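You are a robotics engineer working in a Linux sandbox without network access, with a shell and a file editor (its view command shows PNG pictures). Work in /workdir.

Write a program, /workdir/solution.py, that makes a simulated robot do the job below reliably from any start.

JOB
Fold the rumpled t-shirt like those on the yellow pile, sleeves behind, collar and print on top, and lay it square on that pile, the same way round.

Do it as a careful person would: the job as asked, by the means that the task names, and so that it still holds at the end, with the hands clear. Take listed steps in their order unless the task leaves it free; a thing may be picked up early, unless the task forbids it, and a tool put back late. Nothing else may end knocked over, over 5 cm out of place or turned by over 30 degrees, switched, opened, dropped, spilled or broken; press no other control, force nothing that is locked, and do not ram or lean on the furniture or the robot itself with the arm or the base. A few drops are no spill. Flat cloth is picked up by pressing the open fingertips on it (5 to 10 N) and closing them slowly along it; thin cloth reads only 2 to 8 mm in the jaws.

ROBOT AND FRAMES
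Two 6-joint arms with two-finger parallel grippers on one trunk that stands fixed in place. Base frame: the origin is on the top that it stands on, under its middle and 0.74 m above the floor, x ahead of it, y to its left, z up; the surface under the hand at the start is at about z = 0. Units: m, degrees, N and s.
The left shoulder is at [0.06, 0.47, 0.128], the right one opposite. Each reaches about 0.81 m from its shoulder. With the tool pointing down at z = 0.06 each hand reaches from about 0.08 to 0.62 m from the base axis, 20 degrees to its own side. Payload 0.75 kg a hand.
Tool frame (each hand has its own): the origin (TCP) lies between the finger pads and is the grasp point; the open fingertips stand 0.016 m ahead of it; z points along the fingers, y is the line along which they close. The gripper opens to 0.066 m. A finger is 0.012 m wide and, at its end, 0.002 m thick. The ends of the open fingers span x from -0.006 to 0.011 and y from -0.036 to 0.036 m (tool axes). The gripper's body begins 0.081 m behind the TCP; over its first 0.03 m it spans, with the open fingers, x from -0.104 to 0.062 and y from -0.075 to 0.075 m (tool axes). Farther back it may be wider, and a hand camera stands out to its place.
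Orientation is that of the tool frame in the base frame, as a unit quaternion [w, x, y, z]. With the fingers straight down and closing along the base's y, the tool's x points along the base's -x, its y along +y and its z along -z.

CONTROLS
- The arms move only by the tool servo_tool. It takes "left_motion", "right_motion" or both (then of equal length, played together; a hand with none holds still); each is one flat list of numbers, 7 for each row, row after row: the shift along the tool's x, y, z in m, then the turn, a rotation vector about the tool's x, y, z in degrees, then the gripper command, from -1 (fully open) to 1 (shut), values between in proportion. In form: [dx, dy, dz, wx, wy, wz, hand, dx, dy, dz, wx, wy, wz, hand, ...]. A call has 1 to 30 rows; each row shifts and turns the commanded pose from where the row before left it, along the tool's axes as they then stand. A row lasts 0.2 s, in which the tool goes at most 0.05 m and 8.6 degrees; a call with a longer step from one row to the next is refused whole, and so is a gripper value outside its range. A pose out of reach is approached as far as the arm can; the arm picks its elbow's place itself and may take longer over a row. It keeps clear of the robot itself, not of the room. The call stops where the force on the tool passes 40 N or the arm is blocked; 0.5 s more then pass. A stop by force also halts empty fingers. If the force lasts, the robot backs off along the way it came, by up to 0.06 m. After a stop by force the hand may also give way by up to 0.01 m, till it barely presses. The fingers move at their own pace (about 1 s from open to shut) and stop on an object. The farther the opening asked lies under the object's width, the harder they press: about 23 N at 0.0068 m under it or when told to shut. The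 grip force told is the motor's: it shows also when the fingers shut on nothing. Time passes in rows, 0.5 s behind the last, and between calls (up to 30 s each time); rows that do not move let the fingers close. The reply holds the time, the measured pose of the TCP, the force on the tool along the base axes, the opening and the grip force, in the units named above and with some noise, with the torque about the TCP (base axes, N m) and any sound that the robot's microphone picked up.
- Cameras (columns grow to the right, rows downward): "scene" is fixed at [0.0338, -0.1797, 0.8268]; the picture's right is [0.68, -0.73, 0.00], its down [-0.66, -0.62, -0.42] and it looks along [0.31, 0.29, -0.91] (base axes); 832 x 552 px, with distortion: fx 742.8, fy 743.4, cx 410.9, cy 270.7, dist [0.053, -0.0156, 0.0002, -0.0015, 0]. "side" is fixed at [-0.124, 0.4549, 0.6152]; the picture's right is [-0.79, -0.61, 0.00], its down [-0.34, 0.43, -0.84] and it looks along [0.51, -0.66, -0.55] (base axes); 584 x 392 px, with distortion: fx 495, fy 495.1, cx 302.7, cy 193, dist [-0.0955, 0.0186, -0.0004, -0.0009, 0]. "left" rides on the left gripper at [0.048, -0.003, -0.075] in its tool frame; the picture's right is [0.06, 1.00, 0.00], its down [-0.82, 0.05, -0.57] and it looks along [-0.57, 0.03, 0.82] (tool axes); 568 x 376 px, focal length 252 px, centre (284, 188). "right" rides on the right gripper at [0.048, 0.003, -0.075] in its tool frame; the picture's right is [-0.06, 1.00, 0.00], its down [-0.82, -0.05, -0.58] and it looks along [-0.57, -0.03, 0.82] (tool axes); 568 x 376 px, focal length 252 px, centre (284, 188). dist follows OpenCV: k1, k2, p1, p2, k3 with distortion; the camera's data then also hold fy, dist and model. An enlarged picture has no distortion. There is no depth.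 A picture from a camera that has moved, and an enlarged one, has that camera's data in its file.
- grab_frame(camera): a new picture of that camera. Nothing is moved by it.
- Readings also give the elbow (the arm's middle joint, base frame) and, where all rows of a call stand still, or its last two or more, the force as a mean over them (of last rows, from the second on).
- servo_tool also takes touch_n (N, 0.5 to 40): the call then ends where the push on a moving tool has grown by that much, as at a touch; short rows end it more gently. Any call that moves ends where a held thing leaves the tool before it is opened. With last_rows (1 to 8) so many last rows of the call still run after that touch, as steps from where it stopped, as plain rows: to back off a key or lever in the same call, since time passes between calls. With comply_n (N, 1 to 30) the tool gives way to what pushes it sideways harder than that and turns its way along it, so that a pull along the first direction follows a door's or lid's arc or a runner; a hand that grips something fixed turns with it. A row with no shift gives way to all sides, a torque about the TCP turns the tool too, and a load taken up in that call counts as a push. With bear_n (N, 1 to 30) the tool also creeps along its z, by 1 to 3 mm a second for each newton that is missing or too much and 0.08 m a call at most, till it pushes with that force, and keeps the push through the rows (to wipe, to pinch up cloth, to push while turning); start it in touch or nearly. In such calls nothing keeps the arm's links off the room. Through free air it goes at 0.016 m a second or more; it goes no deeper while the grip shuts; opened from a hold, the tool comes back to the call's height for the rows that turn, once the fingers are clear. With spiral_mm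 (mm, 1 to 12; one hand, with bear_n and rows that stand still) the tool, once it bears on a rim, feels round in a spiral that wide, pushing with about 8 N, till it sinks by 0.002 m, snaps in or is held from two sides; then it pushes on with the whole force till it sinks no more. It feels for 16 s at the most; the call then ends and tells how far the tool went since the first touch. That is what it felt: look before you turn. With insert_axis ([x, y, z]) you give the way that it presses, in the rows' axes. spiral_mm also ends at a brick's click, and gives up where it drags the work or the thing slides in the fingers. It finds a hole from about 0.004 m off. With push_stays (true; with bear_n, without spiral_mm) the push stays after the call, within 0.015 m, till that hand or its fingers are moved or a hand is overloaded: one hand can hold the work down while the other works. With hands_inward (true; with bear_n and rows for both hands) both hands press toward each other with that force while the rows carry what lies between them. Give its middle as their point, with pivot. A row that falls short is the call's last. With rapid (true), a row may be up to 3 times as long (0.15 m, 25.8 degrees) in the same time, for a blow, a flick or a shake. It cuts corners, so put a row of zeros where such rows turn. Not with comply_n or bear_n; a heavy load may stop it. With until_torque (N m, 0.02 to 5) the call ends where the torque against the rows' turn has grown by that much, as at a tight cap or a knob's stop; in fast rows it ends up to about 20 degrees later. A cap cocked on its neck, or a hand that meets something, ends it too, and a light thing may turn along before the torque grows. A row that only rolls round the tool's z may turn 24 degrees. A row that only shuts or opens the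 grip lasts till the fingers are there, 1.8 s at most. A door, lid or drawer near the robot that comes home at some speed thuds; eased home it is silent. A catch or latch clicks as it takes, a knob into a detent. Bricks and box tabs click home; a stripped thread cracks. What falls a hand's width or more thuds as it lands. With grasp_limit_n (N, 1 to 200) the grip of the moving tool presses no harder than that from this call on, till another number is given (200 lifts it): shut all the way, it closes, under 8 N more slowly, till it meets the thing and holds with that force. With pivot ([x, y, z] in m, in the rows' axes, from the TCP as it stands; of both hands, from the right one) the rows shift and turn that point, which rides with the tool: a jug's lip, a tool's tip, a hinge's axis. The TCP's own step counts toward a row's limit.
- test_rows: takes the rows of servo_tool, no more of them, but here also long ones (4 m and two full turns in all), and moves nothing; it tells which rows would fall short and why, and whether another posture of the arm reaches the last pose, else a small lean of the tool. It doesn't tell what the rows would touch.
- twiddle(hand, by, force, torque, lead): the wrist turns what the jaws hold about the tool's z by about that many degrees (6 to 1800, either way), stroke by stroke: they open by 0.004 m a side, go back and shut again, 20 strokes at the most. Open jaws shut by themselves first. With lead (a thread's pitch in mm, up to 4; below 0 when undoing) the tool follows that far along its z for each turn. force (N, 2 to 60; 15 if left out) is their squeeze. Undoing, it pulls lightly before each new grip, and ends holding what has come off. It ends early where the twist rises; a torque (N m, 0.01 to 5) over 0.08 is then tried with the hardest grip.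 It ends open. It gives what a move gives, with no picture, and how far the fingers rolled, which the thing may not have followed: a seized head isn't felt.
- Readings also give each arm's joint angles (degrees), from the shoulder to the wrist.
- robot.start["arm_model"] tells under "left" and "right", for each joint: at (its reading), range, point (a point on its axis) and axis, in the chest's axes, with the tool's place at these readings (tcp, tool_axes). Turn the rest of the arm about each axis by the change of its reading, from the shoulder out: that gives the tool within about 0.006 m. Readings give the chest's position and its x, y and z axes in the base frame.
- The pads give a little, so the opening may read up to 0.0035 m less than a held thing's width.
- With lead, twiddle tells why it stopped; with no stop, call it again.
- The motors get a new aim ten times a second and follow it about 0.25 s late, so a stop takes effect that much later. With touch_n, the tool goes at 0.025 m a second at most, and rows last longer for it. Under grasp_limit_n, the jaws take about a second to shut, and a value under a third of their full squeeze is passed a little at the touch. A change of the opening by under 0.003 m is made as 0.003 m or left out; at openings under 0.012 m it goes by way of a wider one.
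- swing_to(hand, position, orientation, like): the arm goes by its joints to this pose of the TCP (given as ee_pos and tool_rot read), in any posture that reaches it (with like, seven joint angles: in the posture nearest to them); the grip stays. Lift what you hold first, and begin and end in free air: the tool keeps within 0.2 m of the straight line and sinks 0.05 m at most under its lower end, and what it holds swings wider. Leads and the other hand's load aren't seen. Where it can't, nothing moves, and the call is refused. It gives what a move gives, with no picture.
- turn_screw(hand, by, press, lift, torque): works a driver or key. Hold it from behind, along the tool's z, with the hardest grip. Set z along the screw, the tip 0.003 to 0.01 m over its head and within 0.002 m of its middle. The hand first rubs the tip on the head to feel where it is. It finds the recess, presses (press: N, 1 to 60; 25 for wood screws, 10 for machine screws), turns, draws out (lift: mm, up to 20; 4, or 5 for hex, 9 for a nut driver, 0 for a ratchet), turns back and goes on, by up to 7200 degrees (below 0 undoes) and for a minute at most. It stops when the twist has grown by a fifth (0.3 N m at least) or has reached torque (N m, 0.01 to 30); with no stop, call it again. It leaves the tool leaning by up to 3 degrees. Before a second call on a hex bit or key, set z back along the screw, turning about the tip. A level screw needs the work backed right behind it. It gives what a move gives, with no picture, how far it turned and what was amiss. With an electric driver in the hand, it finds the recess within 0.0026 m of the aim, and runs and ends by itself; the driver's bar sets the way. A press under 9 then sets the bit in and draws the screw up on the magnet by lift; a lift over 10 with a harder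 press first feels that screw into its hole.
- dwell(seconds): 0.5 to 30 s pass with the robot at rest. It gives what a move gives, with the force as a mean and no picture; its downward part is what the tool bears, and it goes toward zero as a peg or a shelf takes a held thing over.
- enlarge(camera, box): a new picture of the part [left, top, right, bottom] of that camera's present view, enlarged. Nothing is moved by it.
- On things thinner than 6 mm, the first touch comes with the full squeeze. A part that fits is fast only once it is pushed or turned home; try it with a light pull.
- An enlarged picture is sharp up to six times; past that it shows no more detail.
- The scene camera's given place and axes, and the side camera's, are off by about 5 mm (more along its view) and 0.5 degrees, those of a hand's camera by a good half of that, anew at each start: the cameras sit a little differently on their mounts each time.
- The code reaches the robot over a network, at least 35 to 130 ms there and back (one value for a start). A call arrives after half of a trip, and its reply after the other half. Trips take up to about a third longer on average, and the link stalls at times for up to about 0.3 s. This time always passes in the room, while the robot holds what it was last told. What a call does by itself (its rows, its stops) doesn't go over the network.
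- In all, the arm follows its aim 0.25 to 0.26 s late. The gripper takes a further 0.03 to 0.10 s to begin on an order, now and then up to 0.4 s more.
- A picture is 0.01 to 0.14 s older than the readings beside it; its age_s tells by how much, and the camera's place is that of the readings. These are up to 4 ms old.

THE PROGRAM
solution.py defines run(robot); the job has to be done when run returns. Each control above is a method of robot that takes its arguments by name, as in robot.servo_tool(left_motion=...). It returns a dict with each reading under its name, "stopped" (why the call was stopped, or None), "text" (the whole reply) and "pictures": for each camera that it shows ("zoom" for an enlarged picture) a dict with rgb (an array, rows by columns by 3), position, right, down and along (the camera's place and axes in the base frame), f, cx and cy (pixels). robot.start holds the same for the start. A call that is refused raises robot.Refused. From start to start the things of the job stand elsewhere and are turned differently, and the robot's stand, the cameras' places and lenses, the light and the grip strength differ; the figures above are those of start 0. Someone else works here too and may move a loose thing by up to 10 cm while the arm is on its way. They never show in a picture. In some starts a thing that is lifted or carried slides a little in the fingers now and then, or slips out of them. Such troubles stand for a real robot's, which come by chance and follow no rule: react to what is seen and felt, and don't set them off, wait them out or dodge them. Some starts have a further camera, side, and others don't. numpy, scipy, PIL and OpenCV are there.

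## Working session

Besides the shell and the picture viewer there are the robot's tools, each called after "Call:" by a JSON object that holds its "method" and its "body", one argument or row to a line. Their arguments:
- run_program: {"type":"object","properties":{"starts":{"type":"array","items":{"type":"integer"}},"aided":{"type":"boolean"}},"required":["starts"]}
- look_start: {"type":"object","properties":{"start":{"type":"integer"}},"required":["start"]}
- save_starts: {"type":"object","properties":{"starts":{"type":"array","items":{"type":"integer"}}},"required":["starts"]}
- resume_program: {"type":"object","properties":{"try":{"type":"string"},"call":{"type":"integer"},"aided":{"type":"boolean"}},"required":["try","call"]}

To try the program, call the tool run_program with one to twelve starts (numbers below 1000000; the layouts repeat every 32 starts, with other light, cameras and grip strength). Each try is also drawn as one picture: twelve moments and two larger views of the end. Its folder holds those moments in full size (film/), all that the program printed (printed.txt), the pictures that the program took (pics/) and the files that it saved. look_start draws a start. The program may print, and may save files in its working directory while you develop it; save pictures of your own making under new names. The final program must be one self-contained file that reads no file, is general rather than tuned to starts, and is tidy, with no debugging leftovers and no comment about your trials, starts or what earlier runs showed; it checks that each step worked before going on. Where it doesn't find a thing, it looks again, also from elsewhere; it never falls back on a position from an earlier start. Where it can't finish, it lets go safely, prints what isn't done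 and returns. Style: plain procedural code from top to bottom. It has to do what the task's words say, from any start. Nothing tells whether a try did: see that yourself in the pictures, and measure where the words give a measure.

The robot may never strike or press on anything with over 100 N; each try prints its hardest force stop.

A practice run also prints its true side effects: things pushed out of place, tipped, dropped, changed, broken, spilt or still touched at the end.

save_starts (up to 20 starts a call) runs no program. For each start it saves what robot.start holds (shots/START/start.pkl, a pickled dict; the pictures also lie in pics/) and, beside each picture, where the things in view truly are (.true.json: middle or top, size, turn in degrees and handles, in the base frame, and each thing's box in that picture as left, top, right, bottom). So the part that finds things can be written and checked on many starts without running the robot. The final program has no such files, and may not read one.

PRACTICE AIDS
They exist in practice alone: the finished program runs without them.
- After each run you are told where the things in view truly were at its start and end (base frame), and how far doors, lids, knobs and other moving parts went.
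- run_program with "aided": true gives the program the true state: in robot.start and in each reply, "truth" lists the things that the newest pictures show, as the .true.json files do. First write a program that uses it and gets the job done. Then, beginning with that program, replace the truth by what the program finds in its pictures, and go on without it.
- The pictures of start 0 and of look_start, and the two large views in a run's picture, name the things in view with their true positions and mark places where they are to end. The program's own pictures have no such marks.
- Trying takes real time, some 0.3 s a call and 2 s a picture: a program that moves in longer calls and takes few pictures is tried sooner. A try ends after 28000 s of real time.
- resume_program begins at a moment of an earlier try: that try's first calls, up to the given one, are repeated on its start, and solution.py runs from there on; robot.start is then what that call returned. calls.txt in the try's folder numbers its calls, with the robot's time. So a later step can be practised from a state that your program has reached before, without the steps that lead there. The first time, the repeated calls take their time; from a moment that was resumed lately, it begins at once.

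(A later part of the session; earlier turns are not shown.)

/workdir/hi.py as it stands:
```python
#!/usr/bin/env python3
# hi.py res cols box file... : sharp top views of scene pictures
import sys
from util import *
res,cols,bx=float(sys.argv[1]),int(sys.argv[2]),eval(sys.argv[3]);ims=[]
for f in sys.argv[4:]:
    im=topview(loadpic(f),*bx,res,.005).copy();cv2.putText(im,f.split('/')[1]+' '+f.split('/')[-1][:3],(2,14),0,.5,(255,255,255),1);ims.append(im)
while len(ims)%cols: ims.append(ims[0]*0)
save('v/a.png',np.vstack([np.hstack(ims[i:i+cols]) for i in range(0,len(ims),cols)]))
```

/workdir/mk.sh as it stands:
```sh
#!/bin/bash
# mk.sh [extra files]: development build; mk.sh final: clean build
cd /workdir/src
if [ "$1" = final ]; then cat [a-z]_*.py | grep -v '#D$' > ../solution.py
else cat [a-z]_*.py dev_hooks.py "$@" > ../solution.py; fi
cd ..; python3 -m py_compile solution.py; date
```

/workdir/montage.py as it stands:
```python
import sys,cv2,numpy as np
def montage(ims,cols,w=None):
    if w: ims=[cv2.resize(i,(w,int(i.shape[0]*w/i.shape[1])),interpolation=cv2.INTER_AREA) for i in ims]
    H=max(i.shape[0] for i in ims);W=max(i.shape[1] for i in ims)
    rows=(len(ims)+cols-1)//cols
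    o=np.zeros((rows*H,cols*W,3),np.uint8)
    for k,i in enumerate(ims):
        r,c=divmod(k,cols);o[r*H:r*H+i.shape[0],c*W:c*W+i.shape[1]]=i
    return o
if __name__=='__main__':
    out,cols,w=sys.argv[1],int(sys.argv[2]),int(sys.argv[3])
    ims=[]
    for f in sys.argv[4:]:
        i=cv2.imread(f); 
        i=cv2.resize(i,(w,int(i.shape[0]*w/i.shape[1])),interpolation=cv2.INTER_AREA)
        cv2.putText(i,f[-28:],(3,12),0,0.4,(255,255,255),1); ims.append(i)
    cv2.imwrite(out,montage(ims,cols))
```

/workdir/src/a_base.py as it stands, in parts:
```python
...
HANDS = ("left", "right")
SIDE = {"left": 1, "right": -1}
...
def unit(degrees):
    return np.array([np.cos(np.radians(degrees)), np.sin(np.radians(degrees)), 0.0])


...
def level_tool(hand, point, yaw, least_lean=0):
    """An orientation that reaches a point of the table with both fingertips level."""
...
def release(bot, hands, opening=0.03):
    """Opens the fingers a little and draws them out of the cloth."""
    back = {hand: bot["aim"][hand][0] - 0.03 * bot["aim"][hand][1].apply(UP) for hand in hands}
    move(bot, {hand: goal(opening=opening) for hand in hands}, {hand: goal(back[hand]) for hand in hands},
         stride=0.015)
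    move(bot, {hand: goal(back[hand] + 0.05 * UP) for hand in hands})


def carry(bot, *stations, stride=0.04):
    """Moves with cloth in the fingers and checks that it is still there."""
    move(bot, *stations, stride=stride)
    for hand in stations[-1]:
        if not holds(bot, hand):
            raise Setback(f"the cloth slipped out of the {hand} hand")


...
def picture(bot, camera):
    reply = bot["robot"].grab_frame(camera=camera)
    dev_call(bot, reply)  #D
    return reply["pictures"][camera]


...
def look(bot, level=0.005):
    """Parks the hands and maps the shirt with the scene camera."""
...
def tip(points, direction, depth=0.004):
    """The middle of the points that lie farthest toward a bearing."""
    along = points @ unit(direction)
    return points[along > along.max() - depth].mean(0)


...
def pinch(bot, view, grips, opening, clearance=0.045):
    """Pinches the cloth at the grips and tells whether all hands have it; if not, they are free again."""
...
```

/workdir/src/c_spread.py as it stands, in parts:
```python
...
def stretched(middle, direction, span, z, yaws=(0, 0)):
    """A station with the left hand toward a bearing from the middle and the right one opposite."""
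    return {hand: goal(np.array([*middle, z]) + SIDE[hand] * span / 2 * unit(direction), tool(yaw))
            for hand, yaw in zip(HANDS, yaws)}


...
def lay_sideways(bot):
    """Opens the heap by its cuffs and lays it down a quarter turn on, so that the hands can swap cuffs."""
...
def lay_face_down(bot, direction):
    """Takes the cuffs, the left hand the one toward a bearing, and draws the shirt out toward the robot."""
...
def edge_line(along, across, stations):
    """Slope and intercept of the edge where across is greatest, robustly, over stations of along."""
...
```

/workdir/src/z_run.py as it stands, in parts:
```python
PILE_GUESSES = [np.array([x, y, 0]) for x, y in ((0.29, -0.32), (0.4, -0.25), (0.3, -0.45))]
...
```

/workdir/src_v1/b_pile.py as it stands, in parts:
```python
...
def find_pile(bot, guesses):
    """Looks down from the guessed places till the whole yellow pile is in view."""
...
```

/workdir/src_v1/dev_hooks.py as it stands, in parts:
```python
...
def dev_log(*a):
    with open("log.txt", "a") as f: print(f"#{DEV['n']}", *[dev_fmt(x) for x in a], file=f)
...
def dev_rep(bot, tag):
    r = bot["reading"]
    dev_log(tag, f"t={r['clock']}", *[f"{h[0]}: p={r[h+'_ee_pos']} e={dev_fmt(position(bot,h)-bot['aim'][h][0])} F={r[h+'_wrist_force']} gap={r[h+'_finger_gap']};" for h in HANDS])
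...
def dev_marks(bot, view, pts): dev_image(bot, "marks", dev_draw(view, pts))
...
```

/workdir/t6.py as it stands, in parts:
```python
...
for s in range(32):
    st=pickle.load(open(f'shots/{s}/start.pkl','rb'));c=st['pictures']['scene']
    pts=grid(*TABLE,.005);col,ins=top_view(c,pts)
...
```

View /workdir/v/a.png

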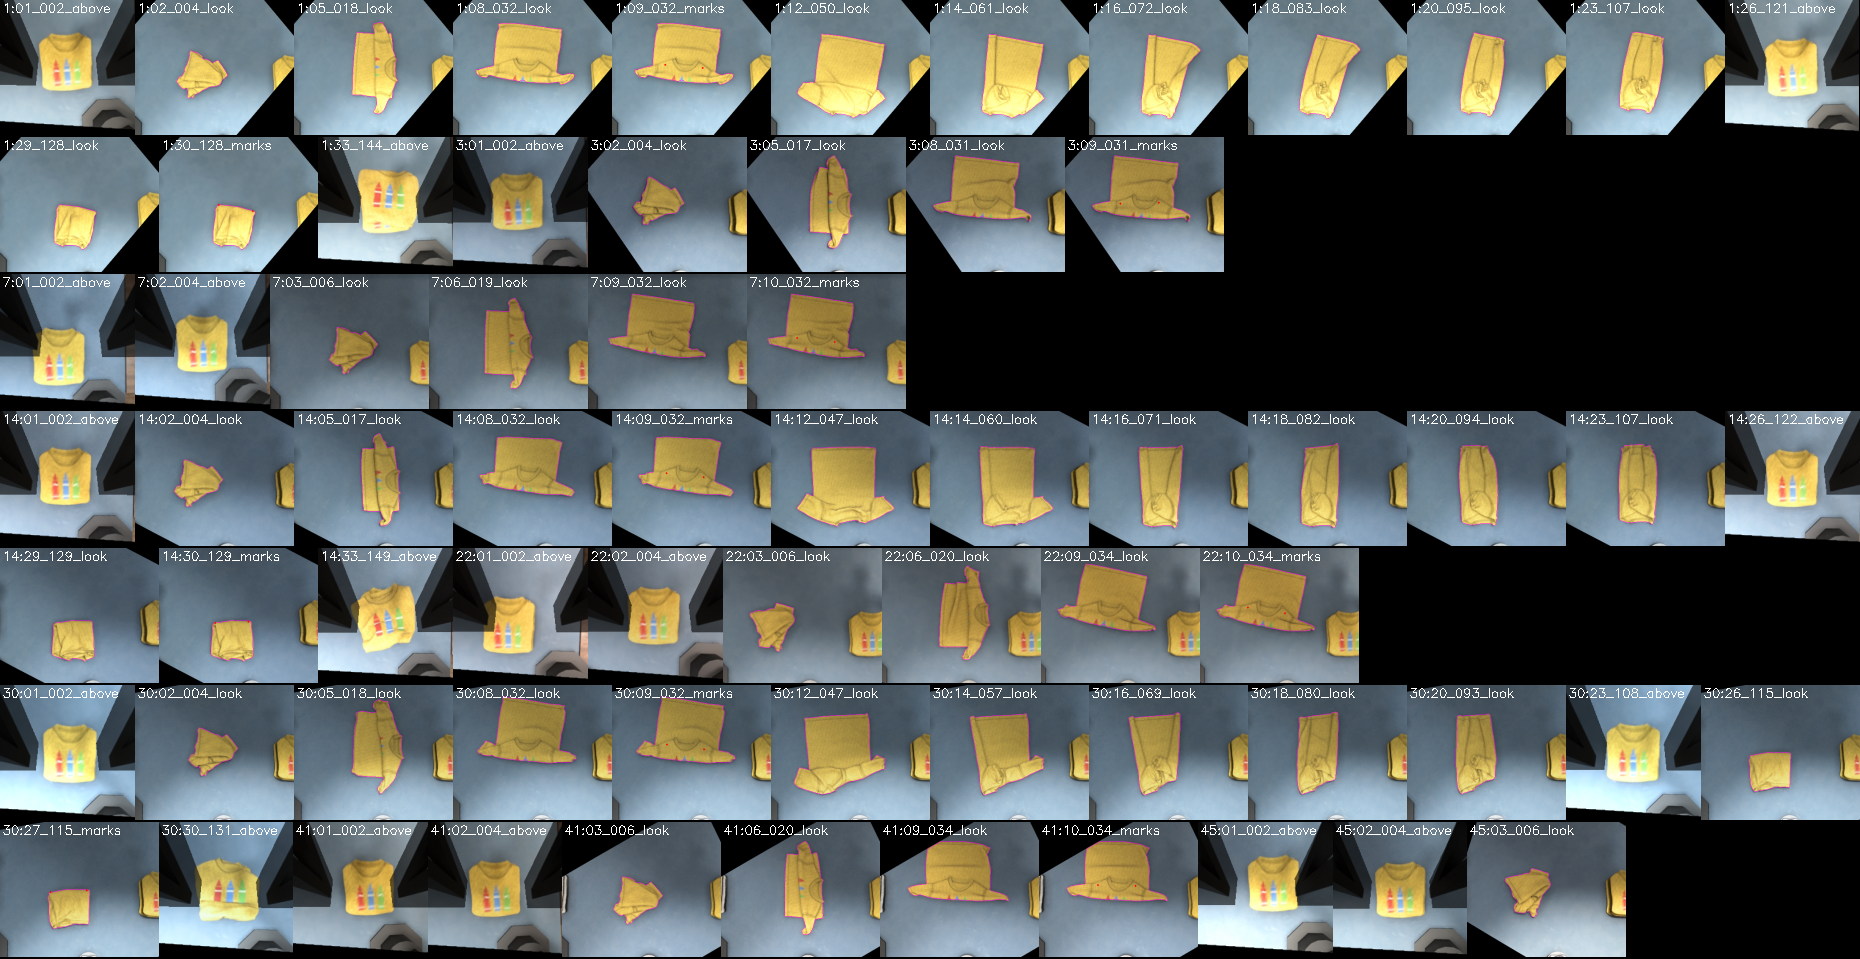

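```bash
cd /workdir && for s in 3 7 41 22 1 30 14; do echo "== $s"; awk '/body \{/{f=1} f{print} /pulled|Traceback/{if(f)exit}' runs/029_start$s/log.txt | cut -c1-260 | sed 's/miss=[^F]*//g' | head -16; done
```

```text
== 3
#31 body {hem=[0.5481, 0.0304, 0.0] heading=-8.8646 width=0.2930}
#33 match left [0.348, 0.1476] shift [-0.002, 0.006] total [0.001, 0.005] score 0.9856
#34 match right [0.3525, -0.0252] shift [0.0, 0.0] total [-0.001, 0.014] score 0.9791
#37 pinch t=59.7 l: p=[0.3485, 0.1491, 0.0288] Fz=5.2 gap=0.0; r: p=[0.3511, -0.012, 0.0313] Fz=2.9 gap=0.0;
#40 pinch t=67.9 l: p=[0.3478, 0.1506, 0.0238] Fz=3.0 gap=0.0015; r: p=[0.3492, -0.0133, 0.0253] Fz=1.6 gap=0.0;
#43 pinch t=75.4 r: p=[0.3486, -0.0134, 0.0232] Fz=0.7 gap=0.0006;
#46 pinch t=83.8 r: p=[0.3487, -0.0124, 0.0207] Fz=2.0 gap=0.0051;
#49 pinch t=92.2 r: p=[0.3452, -0.0121, 0.0203] Fz=3.1 gap=0.006;
#52 pinch t=97.0 r: p=[0.3405, -0.0126, 0.0204] Fz=1.8 gap=0.0033;
#55 pinch t=104.5 r: p=[0.3369, -0.0129, 0.0216] Fz=0.1 gap=0.0057;
#58 pinch t=112.1 r: p=[0.3333, -0.0127, 0.0232] Fz=-2.3 gap=0.0042;
#61 pinch t=124.1 r: p=[0.3279, -0.0124, 0.024] Fz=-1.0 gap=0.0045;
#63 Traceback (most recent call last):
== 7
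#32 body {hem=[0.539, 0.0544, 0.0] heading=-9.6823 width=0.2911}
#34 match left [0.3592, 0.1713] shift [0.004, -0.004] total [0.006, -0.004] score 0.9889
#35 match right [0.3425, 0.0017] shift [-0.002, 0.004] total [-0.004, 0.016] score 0.9581
#38 pinch t=59.9 l: p=[0.3639, 0.1687, 0.0274] Fz=1.7 gap=0.0; r: p=[0.339, 0.0149, 0.0228] Fz=7.6 gap=0.0048;
#41 pinch t=64.6 l: p=[0.3635, 0.1697, 0.0237] Fz=0.8 gap=0.0; r: p=[0.3339, 0.0153, 0.0219] Fz=6.5 gap=0.0045;
#44 pinch t=69.0 l: p=[0.3639, 0.1694, 0.0209] Fz=4.3 gap=0.002; r: p=[0.3303, 0.0153, 0.0223] Fz=3.4 gap=0.0048;
#47 pinch t=72.7 r: p=[0.3255, 0.0152, 0.0221] Fz=3.8 gap=0.0042;
#50 pinch t=75.7 r: p=[0.3233, 0.0149, 0.0231] Fz=-0.4 gap=0.0042;
#53 pinch t=79.6 r: p=[0.318, 0.014, 0.023] Fz=0.4 gap=0.0042;
#56 pinch t=83.0 r: p=[0.3134, 0.0139, 0.0257] Fz=0.2 gap=0.0042;
#59 pinch t=90.5 r: p=[0.3096, 0.0155, 0.0291] Fz=-4.3 gap=0.005;
#62 pinch t=94.0 r: p=[0.3065, 0.0151, 0.0306] Fz=0.1 gap=0.0036;
#64 Traceback (most recent call last):
== 41
#34 body {hem=[0.56, 0.052, 0.0] heading=1.4321 width=0.2701}
#36 match left [0.3634, 0.1321] shift [-0.006, -0.004] total [-0.009, -0.007] score 0.9780
#37 match right [0.3606, -0.038] shift [-0.002, 0.004] total [-0.007, 0.005] score 0.9697
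#40 pinch t=60.8 l: p=[0.3574, 0.128, 0.0286] Fz=4.2 gap=0.0; r: p=[0.3556, -0.0357, 0.0287] Fz=4.7 gap=0.0;
#43 pinch t=63.9 l: p=[0.357, 0.1291, 0.0236] Fz=1.5 gap=0.0; r: p=[0.3549, -0.0362, 0.0262] Fz=3.8 gap=0.0;
#46 pinch t=71.5 l: p=[0.3572, 0.1283, 0.0207] Fz=4.5 gap=0.002; r: p=[0.355, -0.0356, 0.0219] Fz=2.3 gap=0.0055;
#49 pinch t=75.4 r: p=[0.351, -0.0358, 0.0213] Fz=3.2 gap=0.0033;
#52 pinch t=80.3 r: p=[0.3457, -0.0374, 0.0214] Fz=0.0 gap=0.0033;
#55 pinch t=88.0 r: p=[0.3418, -0.0387, 0.022] Fz=-0.1 gap=0.0042;
#58 pinch t=91.8 r: p=[0.3384, -0.0383, 0.0219] Fz=0.0 gap=0.0033;
#61 pinch t=99.8 r: p=[0.3331, -0.0388, 0.0245] Fz=0.4 gap=0.0033;
#64 pinch t=107.9 r: p=[0.33, -0.0405, 0.0274] Fz=-2.7 gap=0.0031;
#66 Traceback (most recent call last):
== 22
#34 body {hem=[0.5519, 0.057, 0.0] heading=-12.5448 width=0.2911}
#36 match left [0.3796, 0.1825] shift [-0.004, 0.0] total [-0.007, -0.008] score 0.9757
#37 match right [0.3534, 0.0141] shift [-0.002, 0.004] total [-0.007, -0.005] score 0.9764
#40 pinch t=65.1 l: p=[0.3754, 0.1751, 0.0267] Fz=4.0 gap=0.0; r: p=[0.347, 0.003, 0.0207] Fz=5.0 gap=0.0021;
#43 pinch t=72.8 l: p=[0.374, 0.1765, 0.0231] Fz=4.3 gap=0.0011;
#44 Traceback (most recent call last):
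== 1
#32 body {hem=[0.5353, 0.0468, 0.0] heading=-7.9304 width=0.2908}
#34 match left [0.3566, 0.1576] shift [-0.006, 0.006] total [0.011, -0.008] score 0.9561
#35 match right [0.3411, -0.0119] shift [0.0, 0.0] total [0.009, 0.001] score 0.9420
#38 pinch t=56.1 l: p=[0.3699, 0.1473, 0.0282] Fz=5.5 gap=0.0019; r: p=[0.3501, -0.0105, 0.0311] Fz=4.3 gap=0.0;
#41 pinch t=59.5 r: p=[0.3498, -0.011, 0.0265] Fz=2.9 gap=0.0;
#44 pinch t=63.3 r: p=[0.3492, -0.0118, 0.0217] Fz=2.7 gap=0.0019;
#45 folded t=66.1 l: p=[0.222, 0.1625, 0.0318] e=[0.0047, -0.0028, 0.0038] F=[1.7, -2.2, 6.8] gap=0.0019; r: p=[0.1884, 0.0135, 0.0362] e=[0.0025, 0.0015, 0.0082] F=[2.0, 4.5, 5.1] gap=0.0019;
#46 pulled t=67.7 l: p=[0.1592, 0.148, 0.0235] e=[0.0031, 0.0002, -0.0045] F=[4.3, -9.7, 0.2] gap=0.0019; r: p=[0.1356, -0.0073, 0.0182] e=[0.003, -0.0008, -0.0098] F=[4.3, 19.1, -1.1] gap=0.0019;
== 30
#32 body {hem=[0.5754, 0.0268, 0.0] heading=-10.6207 width=0.2930}
#34 match left [0.3801, 0.15] shift [-0.002, -0.002] total [-0.014, -0.004] score 0.9819
#35 match right [0.3586, -0.019] shift [-0.004, 0.0] total [-0.019, -0.005] score 0.9755
#38 pinch t=63.0 l: p=[0.3654, 0.1452, 0.0272] Fz=4.0 gap=0.0024; r: p=[0.3418, -0.0251, 0.0295] Fz=4.0 gap=0.0;
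#41 pinch t=66.6 r: p=[0.342, -0.025, 0.0273] Fz=1.6 gap=0.0008;
#42 folded t=69.2 l: p=[0.2396, 0.1708, 0.0338] e=[0.0045, -0.0021, 0.0058] F=[3.0, -2.1, 5.0] gap=0.0024; r: p=[0.2025, 0.0036, 0.0346] e=[0.0018, 0.0008, 0.0066] F=[0.8, 3.5, 4.8] gap=0.0008;
#43 pulled t=71.0 l: p=[0.1548, 0.1498, 0.0239] e=[0.0064, -0.0006, -0.0041] F=[5.9, -11.7, 3.0] gap=0.0024; r: p=[0.1383, -0.0223, 0.0177] e=[0.0034, -0.0, -0.0103] F=[4.2, 18.4, -2.4] gap=0.0008;
== 14
#32 body {hem=[0.5277, 0.0537, 0.0] heading=-4.6987 width=0.2917}
#34 match left [0.3678, 0.1521] shift [0.004, -0.002] total [0.005, 0.022] score 0.9827
#35 match right [0.3498, -0.017] shift [0.0, 0.004] total [-0.006, 0.021] score 0.9838
#38 pinch t=62.2 l: p=[0.3708, 0.1764, 0.0279] Fz=4.0 gap=0.0; r: p=[0.3447, 0.0013, 0.03] Fz=5.7 gap=0.0019;
#41 pinch t=65.7 l: p=[0.3701, 0.1758, 0.0239] Fz=2.3 gap=0.0019;
#42 folded t=68.4 l: p=[0.1901, 0.189, 0.0319] e=[0.0032, -0.0021, 0.0039] F=[2.1, -1.5, 5.5] gap=0.0019; r: p=[0.1701, 0.0137, 0.0312] e=[0.0042, -0.0009, 0.0032] F=[1.2, 6.9, 4.7] gap=0.0019;
#43 pulled t=69.6 l: p=[0.1593, 0.1765, 0.0269] e=[0.0035, 0.0031, -0.0011] F=[-3.3, 11.2, 0.0] gap=0.0019; r: p=[0.1386, -0.0029, 0.022] e=[0.0065, -0.0001, -0.006] F=[5.1, 17.6, 2.0] gap=0.0019;
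```

```bash
cd /workdir && ls runs/029_start1/pics | tail -5; ls runs/029_start1/film; cat util.py | head -60
```

```text
151_left.png
152_right.json
152_right.png
167_right.json
167_right.png
00_0s.png
01_19s.png
02_33s.png
03_49s.png
04_66s.png
05_78s.png
06_100s.png
07_119s.png
08_134s.png
09_155s.png
10_182s.png
11_212s.png
import numpy as np, cv2, pickle, json, glob
from montage import montage
def project(cam,P):
    P=np.asarray(P,float); d=P-np.array(cam['position'])
    x=d@np.array(cam['right']);y=d@np.array(cam['down']);z=d@np.array(cam['along'])
    x=x/z;y=y/z
    if cam.get('dist') is not None:
        k1,k2,p1,p2,k3=cam['dist'];r2=x*x+y*y;k=1+k1*r2+k2*r2*r2+k3*r2**3
        x,y=x*k+2*p1*x*y+p2*(r2+2*x*x),y*k+p1*(r2+2*y*y)+2*p2*x*y
    return np.stack([cam['cx']+cam['f']*x,cam['cy']+cam.get('fy',cam['f'])*y],-1)
def topview(cam,x0,x1,y0,y1,res,z=0):
    xs=np.arange(x1,x0,-res);ys=np.arange(y1,y0,-res)
    X,Y=np.meshgrid(xs,ys,indexing='ij')
    uv=project(cam,np.stack([X,Y,np.full_like(X,z)],-1)).astype(np.float32)
    return cv2.remap(cam['rgb'],uv[...,0],uv[...,1],cv2.INTER_CUBIC)
def grid(im,x0,x1,y0,y1,res,step=0.1):
    im=im.copy()
    for x in np.arange(np.ceil(x0/step)*step,x1,step):
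        r=int((x1-x)/res);cv2.line(im,(0,r),(8,r),(255,255,255),1);cv2.putText(im,f'{x:.2f}',(10,r+4),0,0.35,(255,255,255),1)
        for y in np.arange(np.ceil(y0/step)*step,y1,step):
            c=int((y1-y)/res);cv2.drawMarker(im,(c,r),(255,255,255),cv2.MARKER_CROSS,5,1)
    for y in np.arange(np.ceil(y0/step)*step,y1,step):
        c=int((y1-y)/res);cv2.putText(im,f'{y:.2f}',(c-14,12),0,0.35,(255,255,255),1)
    return im
def save(f,rgb): cv2.imwrite(f,rgb[...,::-1])
def loadpic(png):
    c=json.load(open(png[:-4]+'.json')); c['rgb']=cv2.imread(png)[...,::-1].copy(); return c
```

```bash
cd /workdir && cat src/exp1.txt; ls runs | sed 's/_start.*//' | uniq -c | tr '\n' ' '; ls runs/029_start14/pics | grep scene.png; ls *.py old* 2>/dev/null
```

```text
def sleeve_grips(view, attempt):
    cloth = view["cloth"]
    axis = bearing(tip(cloth, 0, 0.01) - tip(cloth, 180, 0.01))
    grips = {}
    for hand in HANDS:
        outward = axis + 90 - 90 * SIDE[hand]
        inside = (cloth @ unit(outward)).max() - cloth @ unit(outward)
        free = next(d for d in np.arange(0.02, 0.2, 0.002) if d > 0.085 or np.ptp(cloth[np.abs(inside - d) < CELL] @ unit(axis - 90)) > 0.1)
        edge = tip(cloth[np.abs(inside - free + 0.018) < 0.004], axis - 90, 0.002)
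        point = edge + (0.001 + 0.003 * attempt) * unit(axis + 90)
        grips[hand] = (point, level_tool(hand, point, axis + 15 * SIDE[hand]))
    return grips


def work(bot):
    variant = int(bot["reading"]["left_ee_pos"][0] * 1e3) % 3
    dev_log("variant", variant)
    bot["pile"] = find_pile(bot, PILE_GUESSES)
    for _ in range(5):
        view = look(bot, 0.012)
        if pinch(bot, view, heap_grips(view), 0.05, clearance=0.06):
            break
    back = [(-0.10, 0.13), (-0.10, 0.08), (-0.06, 0.045), (0.0, 0.03), (0.02, 0.03)]
    carry(bot, lifted(bot, 0.1),
          stretched((0.33, 0.05), 110, 0.3, 0.26, (15, 25)),
          stretched((0.34, 0.04), 120, CUFF_SPAN, 0.31, (20, 30)),
          stretched((0.35, 0.09), 150, 0.41, 0.33, (35, 45)),
          stretched((0.35, 0.12), 165, 0.40, 0.30, (45, 50)),
          stretched((0.355, 0.02), 178, 0.40, 0.20, (45, 50)),
          *[stretched((0.36, y), 180, 0.40, z, (45, 45)) for y, z in back])
    release(bot, HANDS)
    for attempt in range(4):
        view = look(bot, 0.008)
        grips = sleeve_grips(view, attempt)
        dev_marks(bot, view, [g[0] for g in grips.values()])
        if pinch(bot, view, grips, 0.028):
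            break
    lane = max(0.03, bot["pile"]["middle"][1] + 0.37)
    span = np.linalg.norm(grips["left"][0] - grips["right"][0]) + (0.0, 0.01, 0.02)[variant]
    dev_log("span", span)
    mid = (bot["aim"]["left"][0] + bot["aim"]["right"][0])[:2] / 2
    carry(bot, lifted(bot, 0.08), stretched(mid + [0, 0.03], 10, span, 0.25), stretched((0.38, lane), 35, span, 0.37, (35, 35)),
          stretched((0.48, lane), 90, span, 0.38, (85, 85)),
          *[stretched((x, lane), 90, span, z, (85, 85)) for x, z in ((0.57, 0.38), (0.565, 0.34), (0.53, 0.28), (0.43, 0.18), (0.30, 0.08), (0.21, 0.035), (0.17, 0.028))])
    dev_rep(bot, "laid")
    release(bot, HANDS, 0.022)
    look(bot)
      1 003       1 004       1 005       1 006       1 007       4 008       6 009       6 010       1 011      10 012       1 013       1 014       1 015       1 016       1 017       1 018       1 019       1 020       9 021      10 022       9 023       8 024       9 025       4 026       6 027       6 028       8 029 000_scene.png
004_scene.png
021_scene.png
039_scene.png
057_scene.png
073_scene.png
087_scene.png
100_scene.png
114_scene.png
129_scene.png
154_scene.png
common.py
dev.py
e2.py
exp.py
hi.py
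idx.py
montage.py
sheet.py
solution.py
t1.py
t2.py
t3.py
t4.py
t5.py
t6.py
t7.py
t8.py
util.py
```

```bash
cd /workdir && ./hi.py 0.001 3 '(0.1,0.6,-0.25,0.35)' runs/029_start14/pics/039_scene.png runs/029_start14/pics/057_scene.png runs/029_start14/pics/021_scene.png $(ls runs/029_start1/pics/*scene.png | sed -n '4,5p') $(ls runs/029_start30/pics/*scene.png | sed -n '5p'); grep -n -i "hem" exp.py e2.py common.py | head -30
```

```text
(no output)
```

View /workdir/v/a.png

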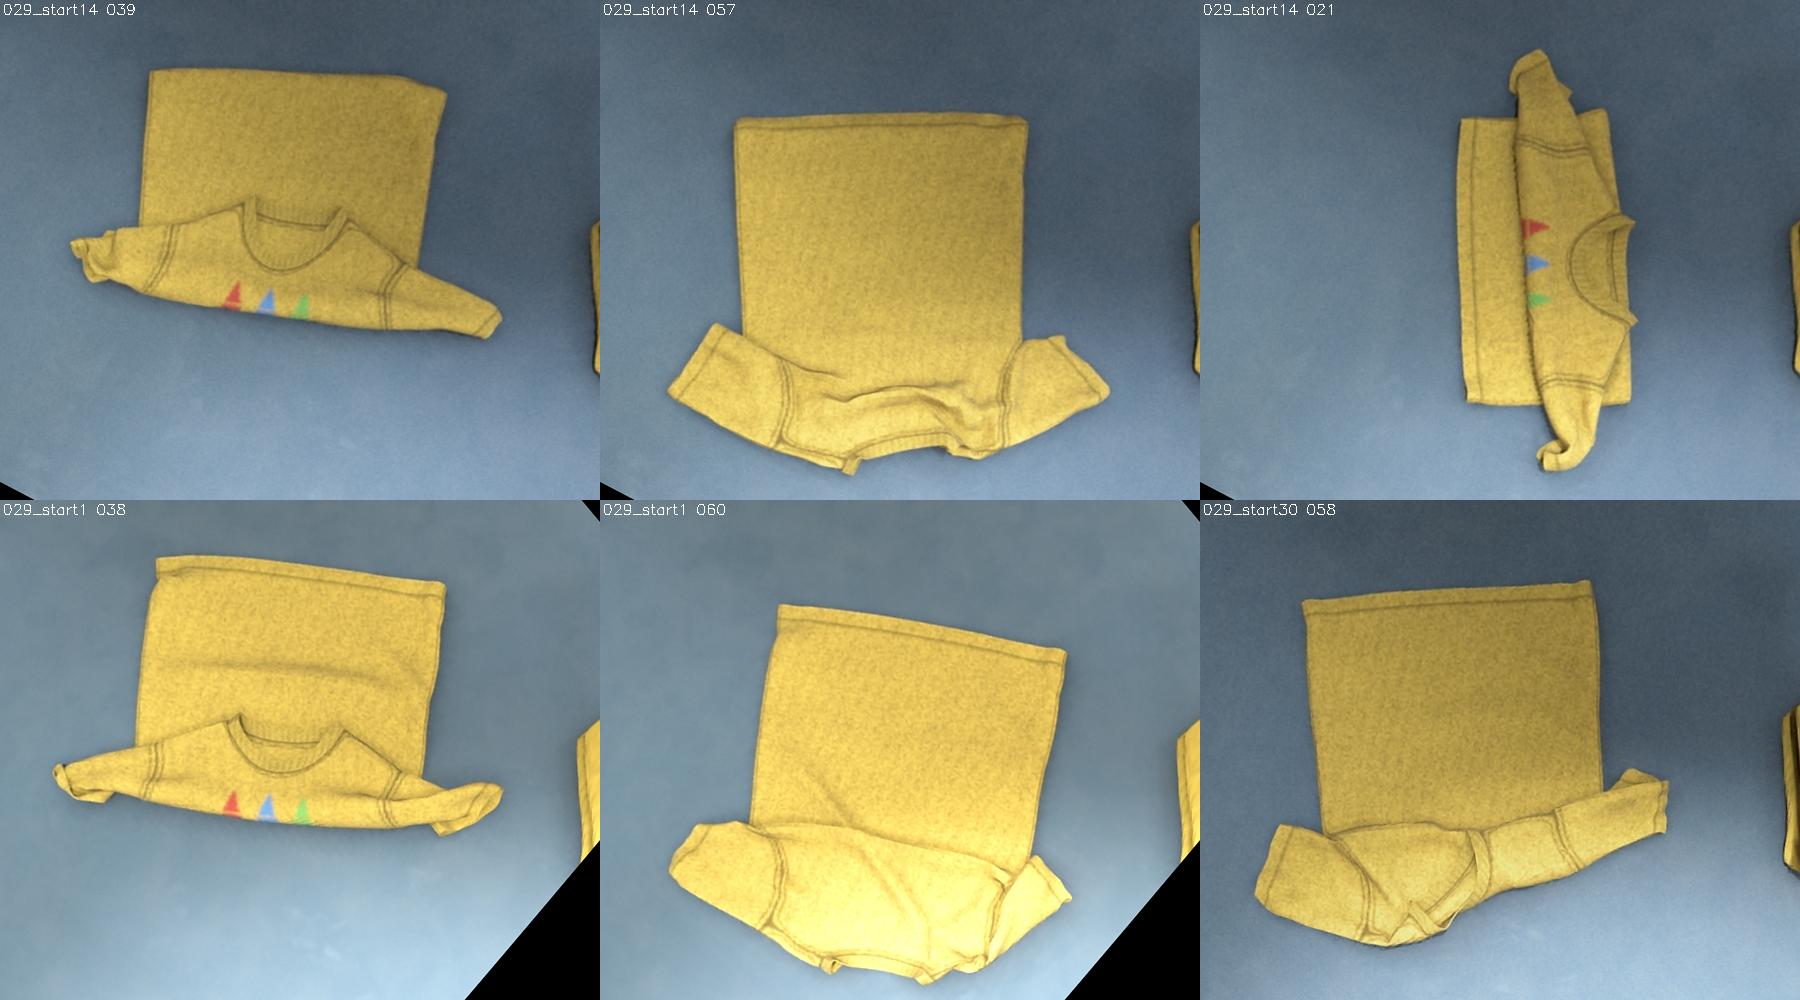

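```bash
cd /workdir && ls runs/013_* runs/022_start1 | head -40; grep -l -i "hem" runs/*/printed.txt runs/*/log.txt | head -20; grep -il "hem_hang\|by_hem\|by the hem" -r . --include=*.py --include=*.txt | head
```

```text
runs/013_start9:
calls.txt
film
film.png
log.txt
pics
printed.txt
solution.py
top_008_sl.png
top_023_hl.png
top_032_sr.png
top_047_hr.png

runs/022_start1:
calls.txt
d01_002_above.png
d02_004_look.png
d03_006_match_l.png
d04_007_match_r.png
d05_017_look.png
d06_019_match_l.png
d07_020_match_r.png
d08_030_look.png
d09_030_marks.png
d10_032_match_l.png
d11_033_match_r.png
d12_052_look.png
film
film.png
log.txt
pics
printed.txt
solution.py
state_004.pkl
state_017.pkl
state_030.pkl
state_052.pkl
runs/022_start1/log.txt
runs/022_start14/log.txt
runs/022_start22/log.txt
runs/022_start27/log.txt
runs/022_start3/log.txt
runs/022_start30/log.txt
runs/022_start34/log.txt
runs/022_start45/log.txt
runs/022_start7/log.txt
runs/022_start8/log.txt
runs/023_start1/log.txt
runs/023_start14/log.txt
runs/023_start22/log.txt
runs/023_start27/log.txt
runs/023_start3/log.txt
runs/023_start30/log.txt
runs/023_start41/log.txt
runs/023_start7/log.txt
runs/024_start1/log.txt
runs/024_start14/log.txt
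```

```bash
cd /workdir && for r in runs/00[3-9]_* runs/01[0-9]_* runs/02[0-8]_*; do k=${r:5:3}; [ "$k" = "$last" ] && continue; last=$k; echo "$r: $(awk '/^def (run|work)/{f=1;s=""} f{s=s" "$0} END{print s}' $r/solution.py | tr -s ' ' | cut -c1-230)"; done
```

```text
runs/003_start12: 
runs/004_start12:  def run(robot): r=robot.start show(r) tg={'left':np.array([.3,.45,.28]),'right':np.array([.3,-.45,.28])} t=time.time() r=robot.servo_tool(**{h+'_motion':rows_to(np.array(r[h+'_ee_pos']),R_of(r[h+'_tool_rot']),tg[h],DOWN,-1,10) fo
runs/005_start12:  def run(robot): b=B(robot); b.park(); b.pic(); t=b.truth(); b.rep() z=b.zoom('scene',t['centre'],0.14); print({k:(v if k!='rgb' else v.shape) for k,v in z.items()}) uv=project(z,t['own_corners']+[t['neck']]); im=z['rgb'].copy() f
runs/006_start12:  def run(robot): b=B(robot); b.park(); b.pic(); t=b.truth(); b.rep() z=b.zoom('scene',t['centre'],0.14); print({k:(v if k!='rgb' else v.shape) for k,v in z.items()}) uv=project(z,t['own_corners']+[t['neck']]); im=z['rgb'].copy() f
runs/007_start12:  def run(robot): b=B(robot); t=b.truth(); b.rep() o=np.array(t['own_corners']);c=np.array(t['centre']) pinch(b,{'left':(o[2]+[0,-0.005,0],ori(0)),'right':(o[3]+[0.015,0.005,0],ori(20))}) b.go({h:(b.p[h]+[0,0,0.1],) for h in H},spe
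runs/008_start12:  def run(robot): T=time.time() b=B(robot); t=b.truth(); b.rep() o=np.array(t['own_corners']);c=np.array(t['centre']) d=o[2]-o[3]; a=np.degrees(np.arctan2(d[1],d[0]))-90 Rz=Rot.from_euler('z',a,degrees=True) pinch(b,{'left':(o[2]+R
runs/009_start12:  def run(robot): T=time.time() b=B(robot); c=b.truth()['centre'] V={(0.236,0.052):1,(0.337,0.16):2,(0.321,0.117):1,(0.227,0.099):2,(0.276,0.049):3,(0.261,0.073):4}[tuple(c[:2])] cuffs(b);yc=.04 if V in (1,3): b.go(two(.16,yc,.215,
runs/010_start12:  def run(robot): T=time.time() b=B(robot); c=b.truth()['centre'] V={(0.236,0.052):0,(0.321,0.117):1,(0.227,0.099):2,(0.276,0.049):3,(0.261,0.073):4,(0.337,0.16):5}[tuple(c[:2])] yc=.03;cuffs(b,yc) o=np.array(b.truth()['own_corners
runs/011_start4:  def run(robot): T=time.time() V=int(round(robot.start.get('clock',0)*10))%2 if 'clock' in robot.start else 0 print(robot.start.keys(), 'zoom' in robot.start.get('pictures',{})) b=B(robot); b.rep() yc=0.03 # left side, two hands b
runs/012_start0:  def run(robot): b=B(robot); c=b.truth()['centre']; k=IDX[tuple(c[:2])] yc=max(.03,b.truth('folded yellow t-shirt')['centre'][1]+.38) if k in (0,6,9): cuffs(b,yc,True);b.look('a') n=np.array(b.truth()['neck']) w=.085 f={0:11,6:4,9
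runs/013_start9:  def run(robot): b=B(robot); b.rep() S=Fr((.184,.004),7); W=.09; c=.025 cuff={1:(.285,.205),-1:(.2425,.19)} for sg,h,o in((1,'left','right'),(-1,'right','left')): t=b.truth(); hem=np.array(t['own_corners'][(sg+1)//2]); hu,hv=S.inv
runs/014_start9:  def run(robot): b=B(robot); b.rep() S=Fr((.184,.004),7) tg={h:(S(.004,sg*.08),reach(h,S(.004,sg*.08,.05),ori(S.a+90*sg))) for h,sg in(('left',1),('right',-1))} b.pinch(tg,g0=gap(.024),above=.05,f=10,z0=.016,pics=True) swing(b,{h:
runs/015_start9:  def run(robot): b=B(robot); b.rep() S=Fr((.184,.004),7) tg={h:(S(.004,sg*.08),reach(h,S(.004,sg*.08,.05),ori(S.a+90*sg))) for h,sg in(('left',1),('right',-1))} b.pinch(tg,g0=gap(.024),above=.05,f=10,z0=.016,pics=True) swing(b,{h:
runs/016_start9:  def run(robot): b=B(robot); b.rep() S=Fr((.184,.004),7) G={'left':(.345,.082),'right':(.345,-.072)} tg={h:(S(G[h][0]+.003,G[h][1]),reach(h,S(*G[h],.05),ori(S.a+90*sg))) for h,sg in(('left',1),('right',-1))} b.pinch(tg,g0=gap(.036
runs/017_start9:  def run(robot): b=B(robot); b.rep() S=Fr((.184,.004),7) G={'left':(.338,.084),'right':(.333,-.076)};HS=(('left',1),('right',-1)) for y0,y1 in((-45,45),(-45,0),(0,0),(90,90),(-90,-90),(45,45)): log('yaws',y0,y1) check(b,[{h:(S(u,G
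runs/018_start9:  def run(robot): b=B(robot); b.rep() S=Fr((.184,.004),7) G={'left':(-.003,.083),'right':(-.003,-.083)} tg={h:(S(*G[h]),fit(h,S(*G[h],.04),S.a-90*sg)) for h,sg in HS} b.pinch(tg,g0=gap(.032),above=.05,f=10,z0=.016,pics=True) swing(
runs/019_start9:  def run(robot): b=B(robot); b.rep() S=Fr((.184,.004),7) G={'left':(-.003,.083),'right':(-.003,-.083)} tg={h:(S(*G[h]),fit(h,S(*G[h],.04),S.a+85*sg)) for h,sg in HS} b.pinch(tg,g0=gap(.032),above=.05,f=10,z0=.016,pics=True) swing(
runs/020_start9:  def run(robot): b=B(robot); b.park() def t(h,p,R,tag): q,Q=b.p[h],b.R[h];rows=[] for pp in (np.array([p[0]+.1*(h=='right'),p[1]+.15*(h=='left'),.2]),np.array(p)): rows+=list(Q.inv().apply(pp-q))+list(np.degrees((Q.inv()*R).as_rot
runs/021_start0:  def run(robot): b=B(robot); c=b.truth()['centre']; k=IDX[tuple(c[:2])] var={0:'a',6:'a',19:'a',2:'b',9:'b',12:'b',4:'c',5:'c',13:'c'}[k] py=b.truth('folded yellow t-shirt')['centre'][1] o=np.array(b.truth()['own_corners']) d=o[2]
runs/022_start1:  def run(robot): bot = begin(robot) bot["pile"] = find_pile(bot, [np.array([x, y, 0]) for x, y in ((0.29, -0.32), (0.4, -0.25), (0.3, -0.45))]) lay_sideways(bot) lay_face_down(bot, 0) turn_collar_out(bot) look(bot) # ======== deve
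runs/023_start1:  def run(robot): global ORDER bot = begin(robot) if dev_layout(bot) in (3, 14, 27): ORDER = ORDER[::-1] bot["pile"] = find_pile(bot, PILE_GUESSES) lay_sideways(bot) lay_face_down(bot, 0) turn_collar_out(bot) view, body = flat_shir
runs/024_start1:  def run(robot): bot = begin(robot) try: work(bot) except Exception as e: import traceback dev_log(traceback.format_exc()) print(repr(e), traceback.extract_tb(e.__traceback__)[2].name) # ======== development hooks import pickle DE
runs/025_start1:  def work(bot): variant = int(bot["reading"]["left_ee_pos"][0] * 1e3) % 3 dev_log("variant", variant) bot["pile"] = find_pile(bot, PILE_GUESSES) for _ in range(5): view = look(bot, 0.012) if pinch(bot, view, heap_grips(view), 0.05
runs/026_start1:  def work(bot): bot["pile"] = find_pile(bot, PILE_GUESSES) for _ in range(5): view = look(bot, 0.012) if pinch(bot, view, heap_grips(view), 0.05, clearance=0.06): break V = [[(-0.06,0.13),(-0.10,0.10),(-0.08,0.06),(-0.06,0.03)], [
runs/027_start1:  def work(bot): variant = int(bot["reading"]["left_ee_pos"][0] * 1e3) % 3 dev_log("variant", variant) bot["pile"] = find_pile(bot, PILE_GUESSES) for _ in range(5): view = look(bot, 0.012) if pinch(bot, view, heap_grips(view), 0.05
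runs/028_start1:  def work(bot): variant = int(bot["reading"]["left_ee_pos"][0] * 1e3) % 3 dev_log("variant", variant) bot["pile"] = find_pile(bot, PILE_GUESSES) for _ in range(5): view = look(bot, 0.012) if pinch(bot, view, heap_grips(view), 0.05awk: fatal: cannot open file `runs/003_start12/solution.py' for reading: No such file or directory
```

```bash
cd /workdir && python3 - <<'E'
import pickle,numpy as np
T={}
for s in range(32):
    d=pickle.load(open(f'shots/{s}/start.pkl','rb'))
    T[s]=[round(float(v),3) for v in d['pictures']['scene']['position']]
s=open('src/dev_hooks.py').read()
s=s[:s.index('IDX={')]+f"STARTS={T}\ndef dev_start(bot):\n    p = np.array(bot['robot'].start['pictures']['scene']['position'])\n    return min(STARTS, key=lambda k: np.linalg.norm(p - STARTS[k]))\n"
open('src/dev_hooks.py','w').write(s)
E
cat > src/exp2.txt <<'E'


def hem_corners(view, heading):
    cloth = view["cloth"]
    hem = tip(cloth, heading, 0.03)
    for _ in range(2):
        out, side = (cloth - hem) @ unit(heading), (cloth - hem) @ unit(heading + 90)
        slope, end = edge_line(side, out, np.arange(-0.07, 0.071, 0.01))
        hem, heading = hem + end * unit(heading), heading - np.degrees(np.arctan(slope))
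    out, side = (cloth - hem) @ unit(heading), (cloth - hem) @ unit(heading + 90)
    corners = {}
    for sign in (1, -1):
        across = sign * ((sign * side[out > -0.03]).max() - 0.018)
        corners[sign] = hem + across * unit(heading + 90) + out[np.abs(side - across) < 0.006].max() * unit(heading)
    return corners, heading


def hang_by_hem(bot, direction, drag):
    for attempt in range(4):
        view = look(bot, 0.005)
        corners, heading = hem_corners(view, direction)
        grips = {}
        for hand in HANDS:
            point = corners[SIDE[hand] * (1 if direction == 0 else -1)] - (0.004 + 0.003 * attempt) * unit(heading)
            grips[hand] = (point, level_tool(hand, point, heading + 85 * SIDE[hand], 18) if direction == 0 else level_tool(hand, point, heading - 90))
        dev_marks(bot, view, [g[0] for g in grips.values()])
        if pinch(bot, view, grips, 0.032):
            break
    span = np.linalg.norm(grips["left"][0] - grips["right"][0])
    lane = max(0.03, bot["pile"]["middle"][1] + 0.38)
    mid = (bot["aim"]["left"][0] + bot["aim"]["right"][0])[:2] / 2
    yaws = (85, -85) if direction == 0 else (85, 85)
    if direction == 0:
        up = [stretched(mid + [-0.02, 0], 90, span, 0.12, yaws), stretched((0.38, lane), 90, span, 0.30, yaws), stretched((0.2, lane), 90, span, 0.41, yaws)]
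    else:
        up = [stretched(mid, 0, span, 0.12), stretched((0.35, 0.08), 10, span, 0.30, (10, 10)), stretched((0.33, 0.05), 35, span, 0.42, (35, 35)), stretched((0.2, lane), 90, span, 0.42, yaws)]
    down = [stretched((x, lane), 90, span, z, yaws) for x, z in ((0.15, 0.42), (0.17, 0.39), (0.23, 0.33), (0.33, 0.22), (0.45, 0.10), (0.52, 0.04), (0.53, 0.03))]
    carry(bot, *up, down[0])
    picture(bot, "scene")
    carry(bot, *down[1:], stride=0.03)
    dev_rep(bot, "laid")
    release(bot, HANDS, 0.022)
    look(bot)


def work(bot):
    variant = {1: 0, 3: 0, 7: 0, 14: 1, 22: 1, 30: 1}[dev_start(bot)]
    dev_log("variant", variant)
    bot["pile"] = find_pile(bot, PILE_GUESSES)
    lay_sideways(bot)
    if variant == 0:
        hang_by_hem(bot, 90, 0)
    else:
        lay_face_down(bot, 0)
        hang_by_hem(bot, 0, 0)
    hang_by_hem(bot, 0, 0)
E
./mk.sh exp2.txt
```

```text
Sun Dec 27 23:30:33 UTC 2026
```

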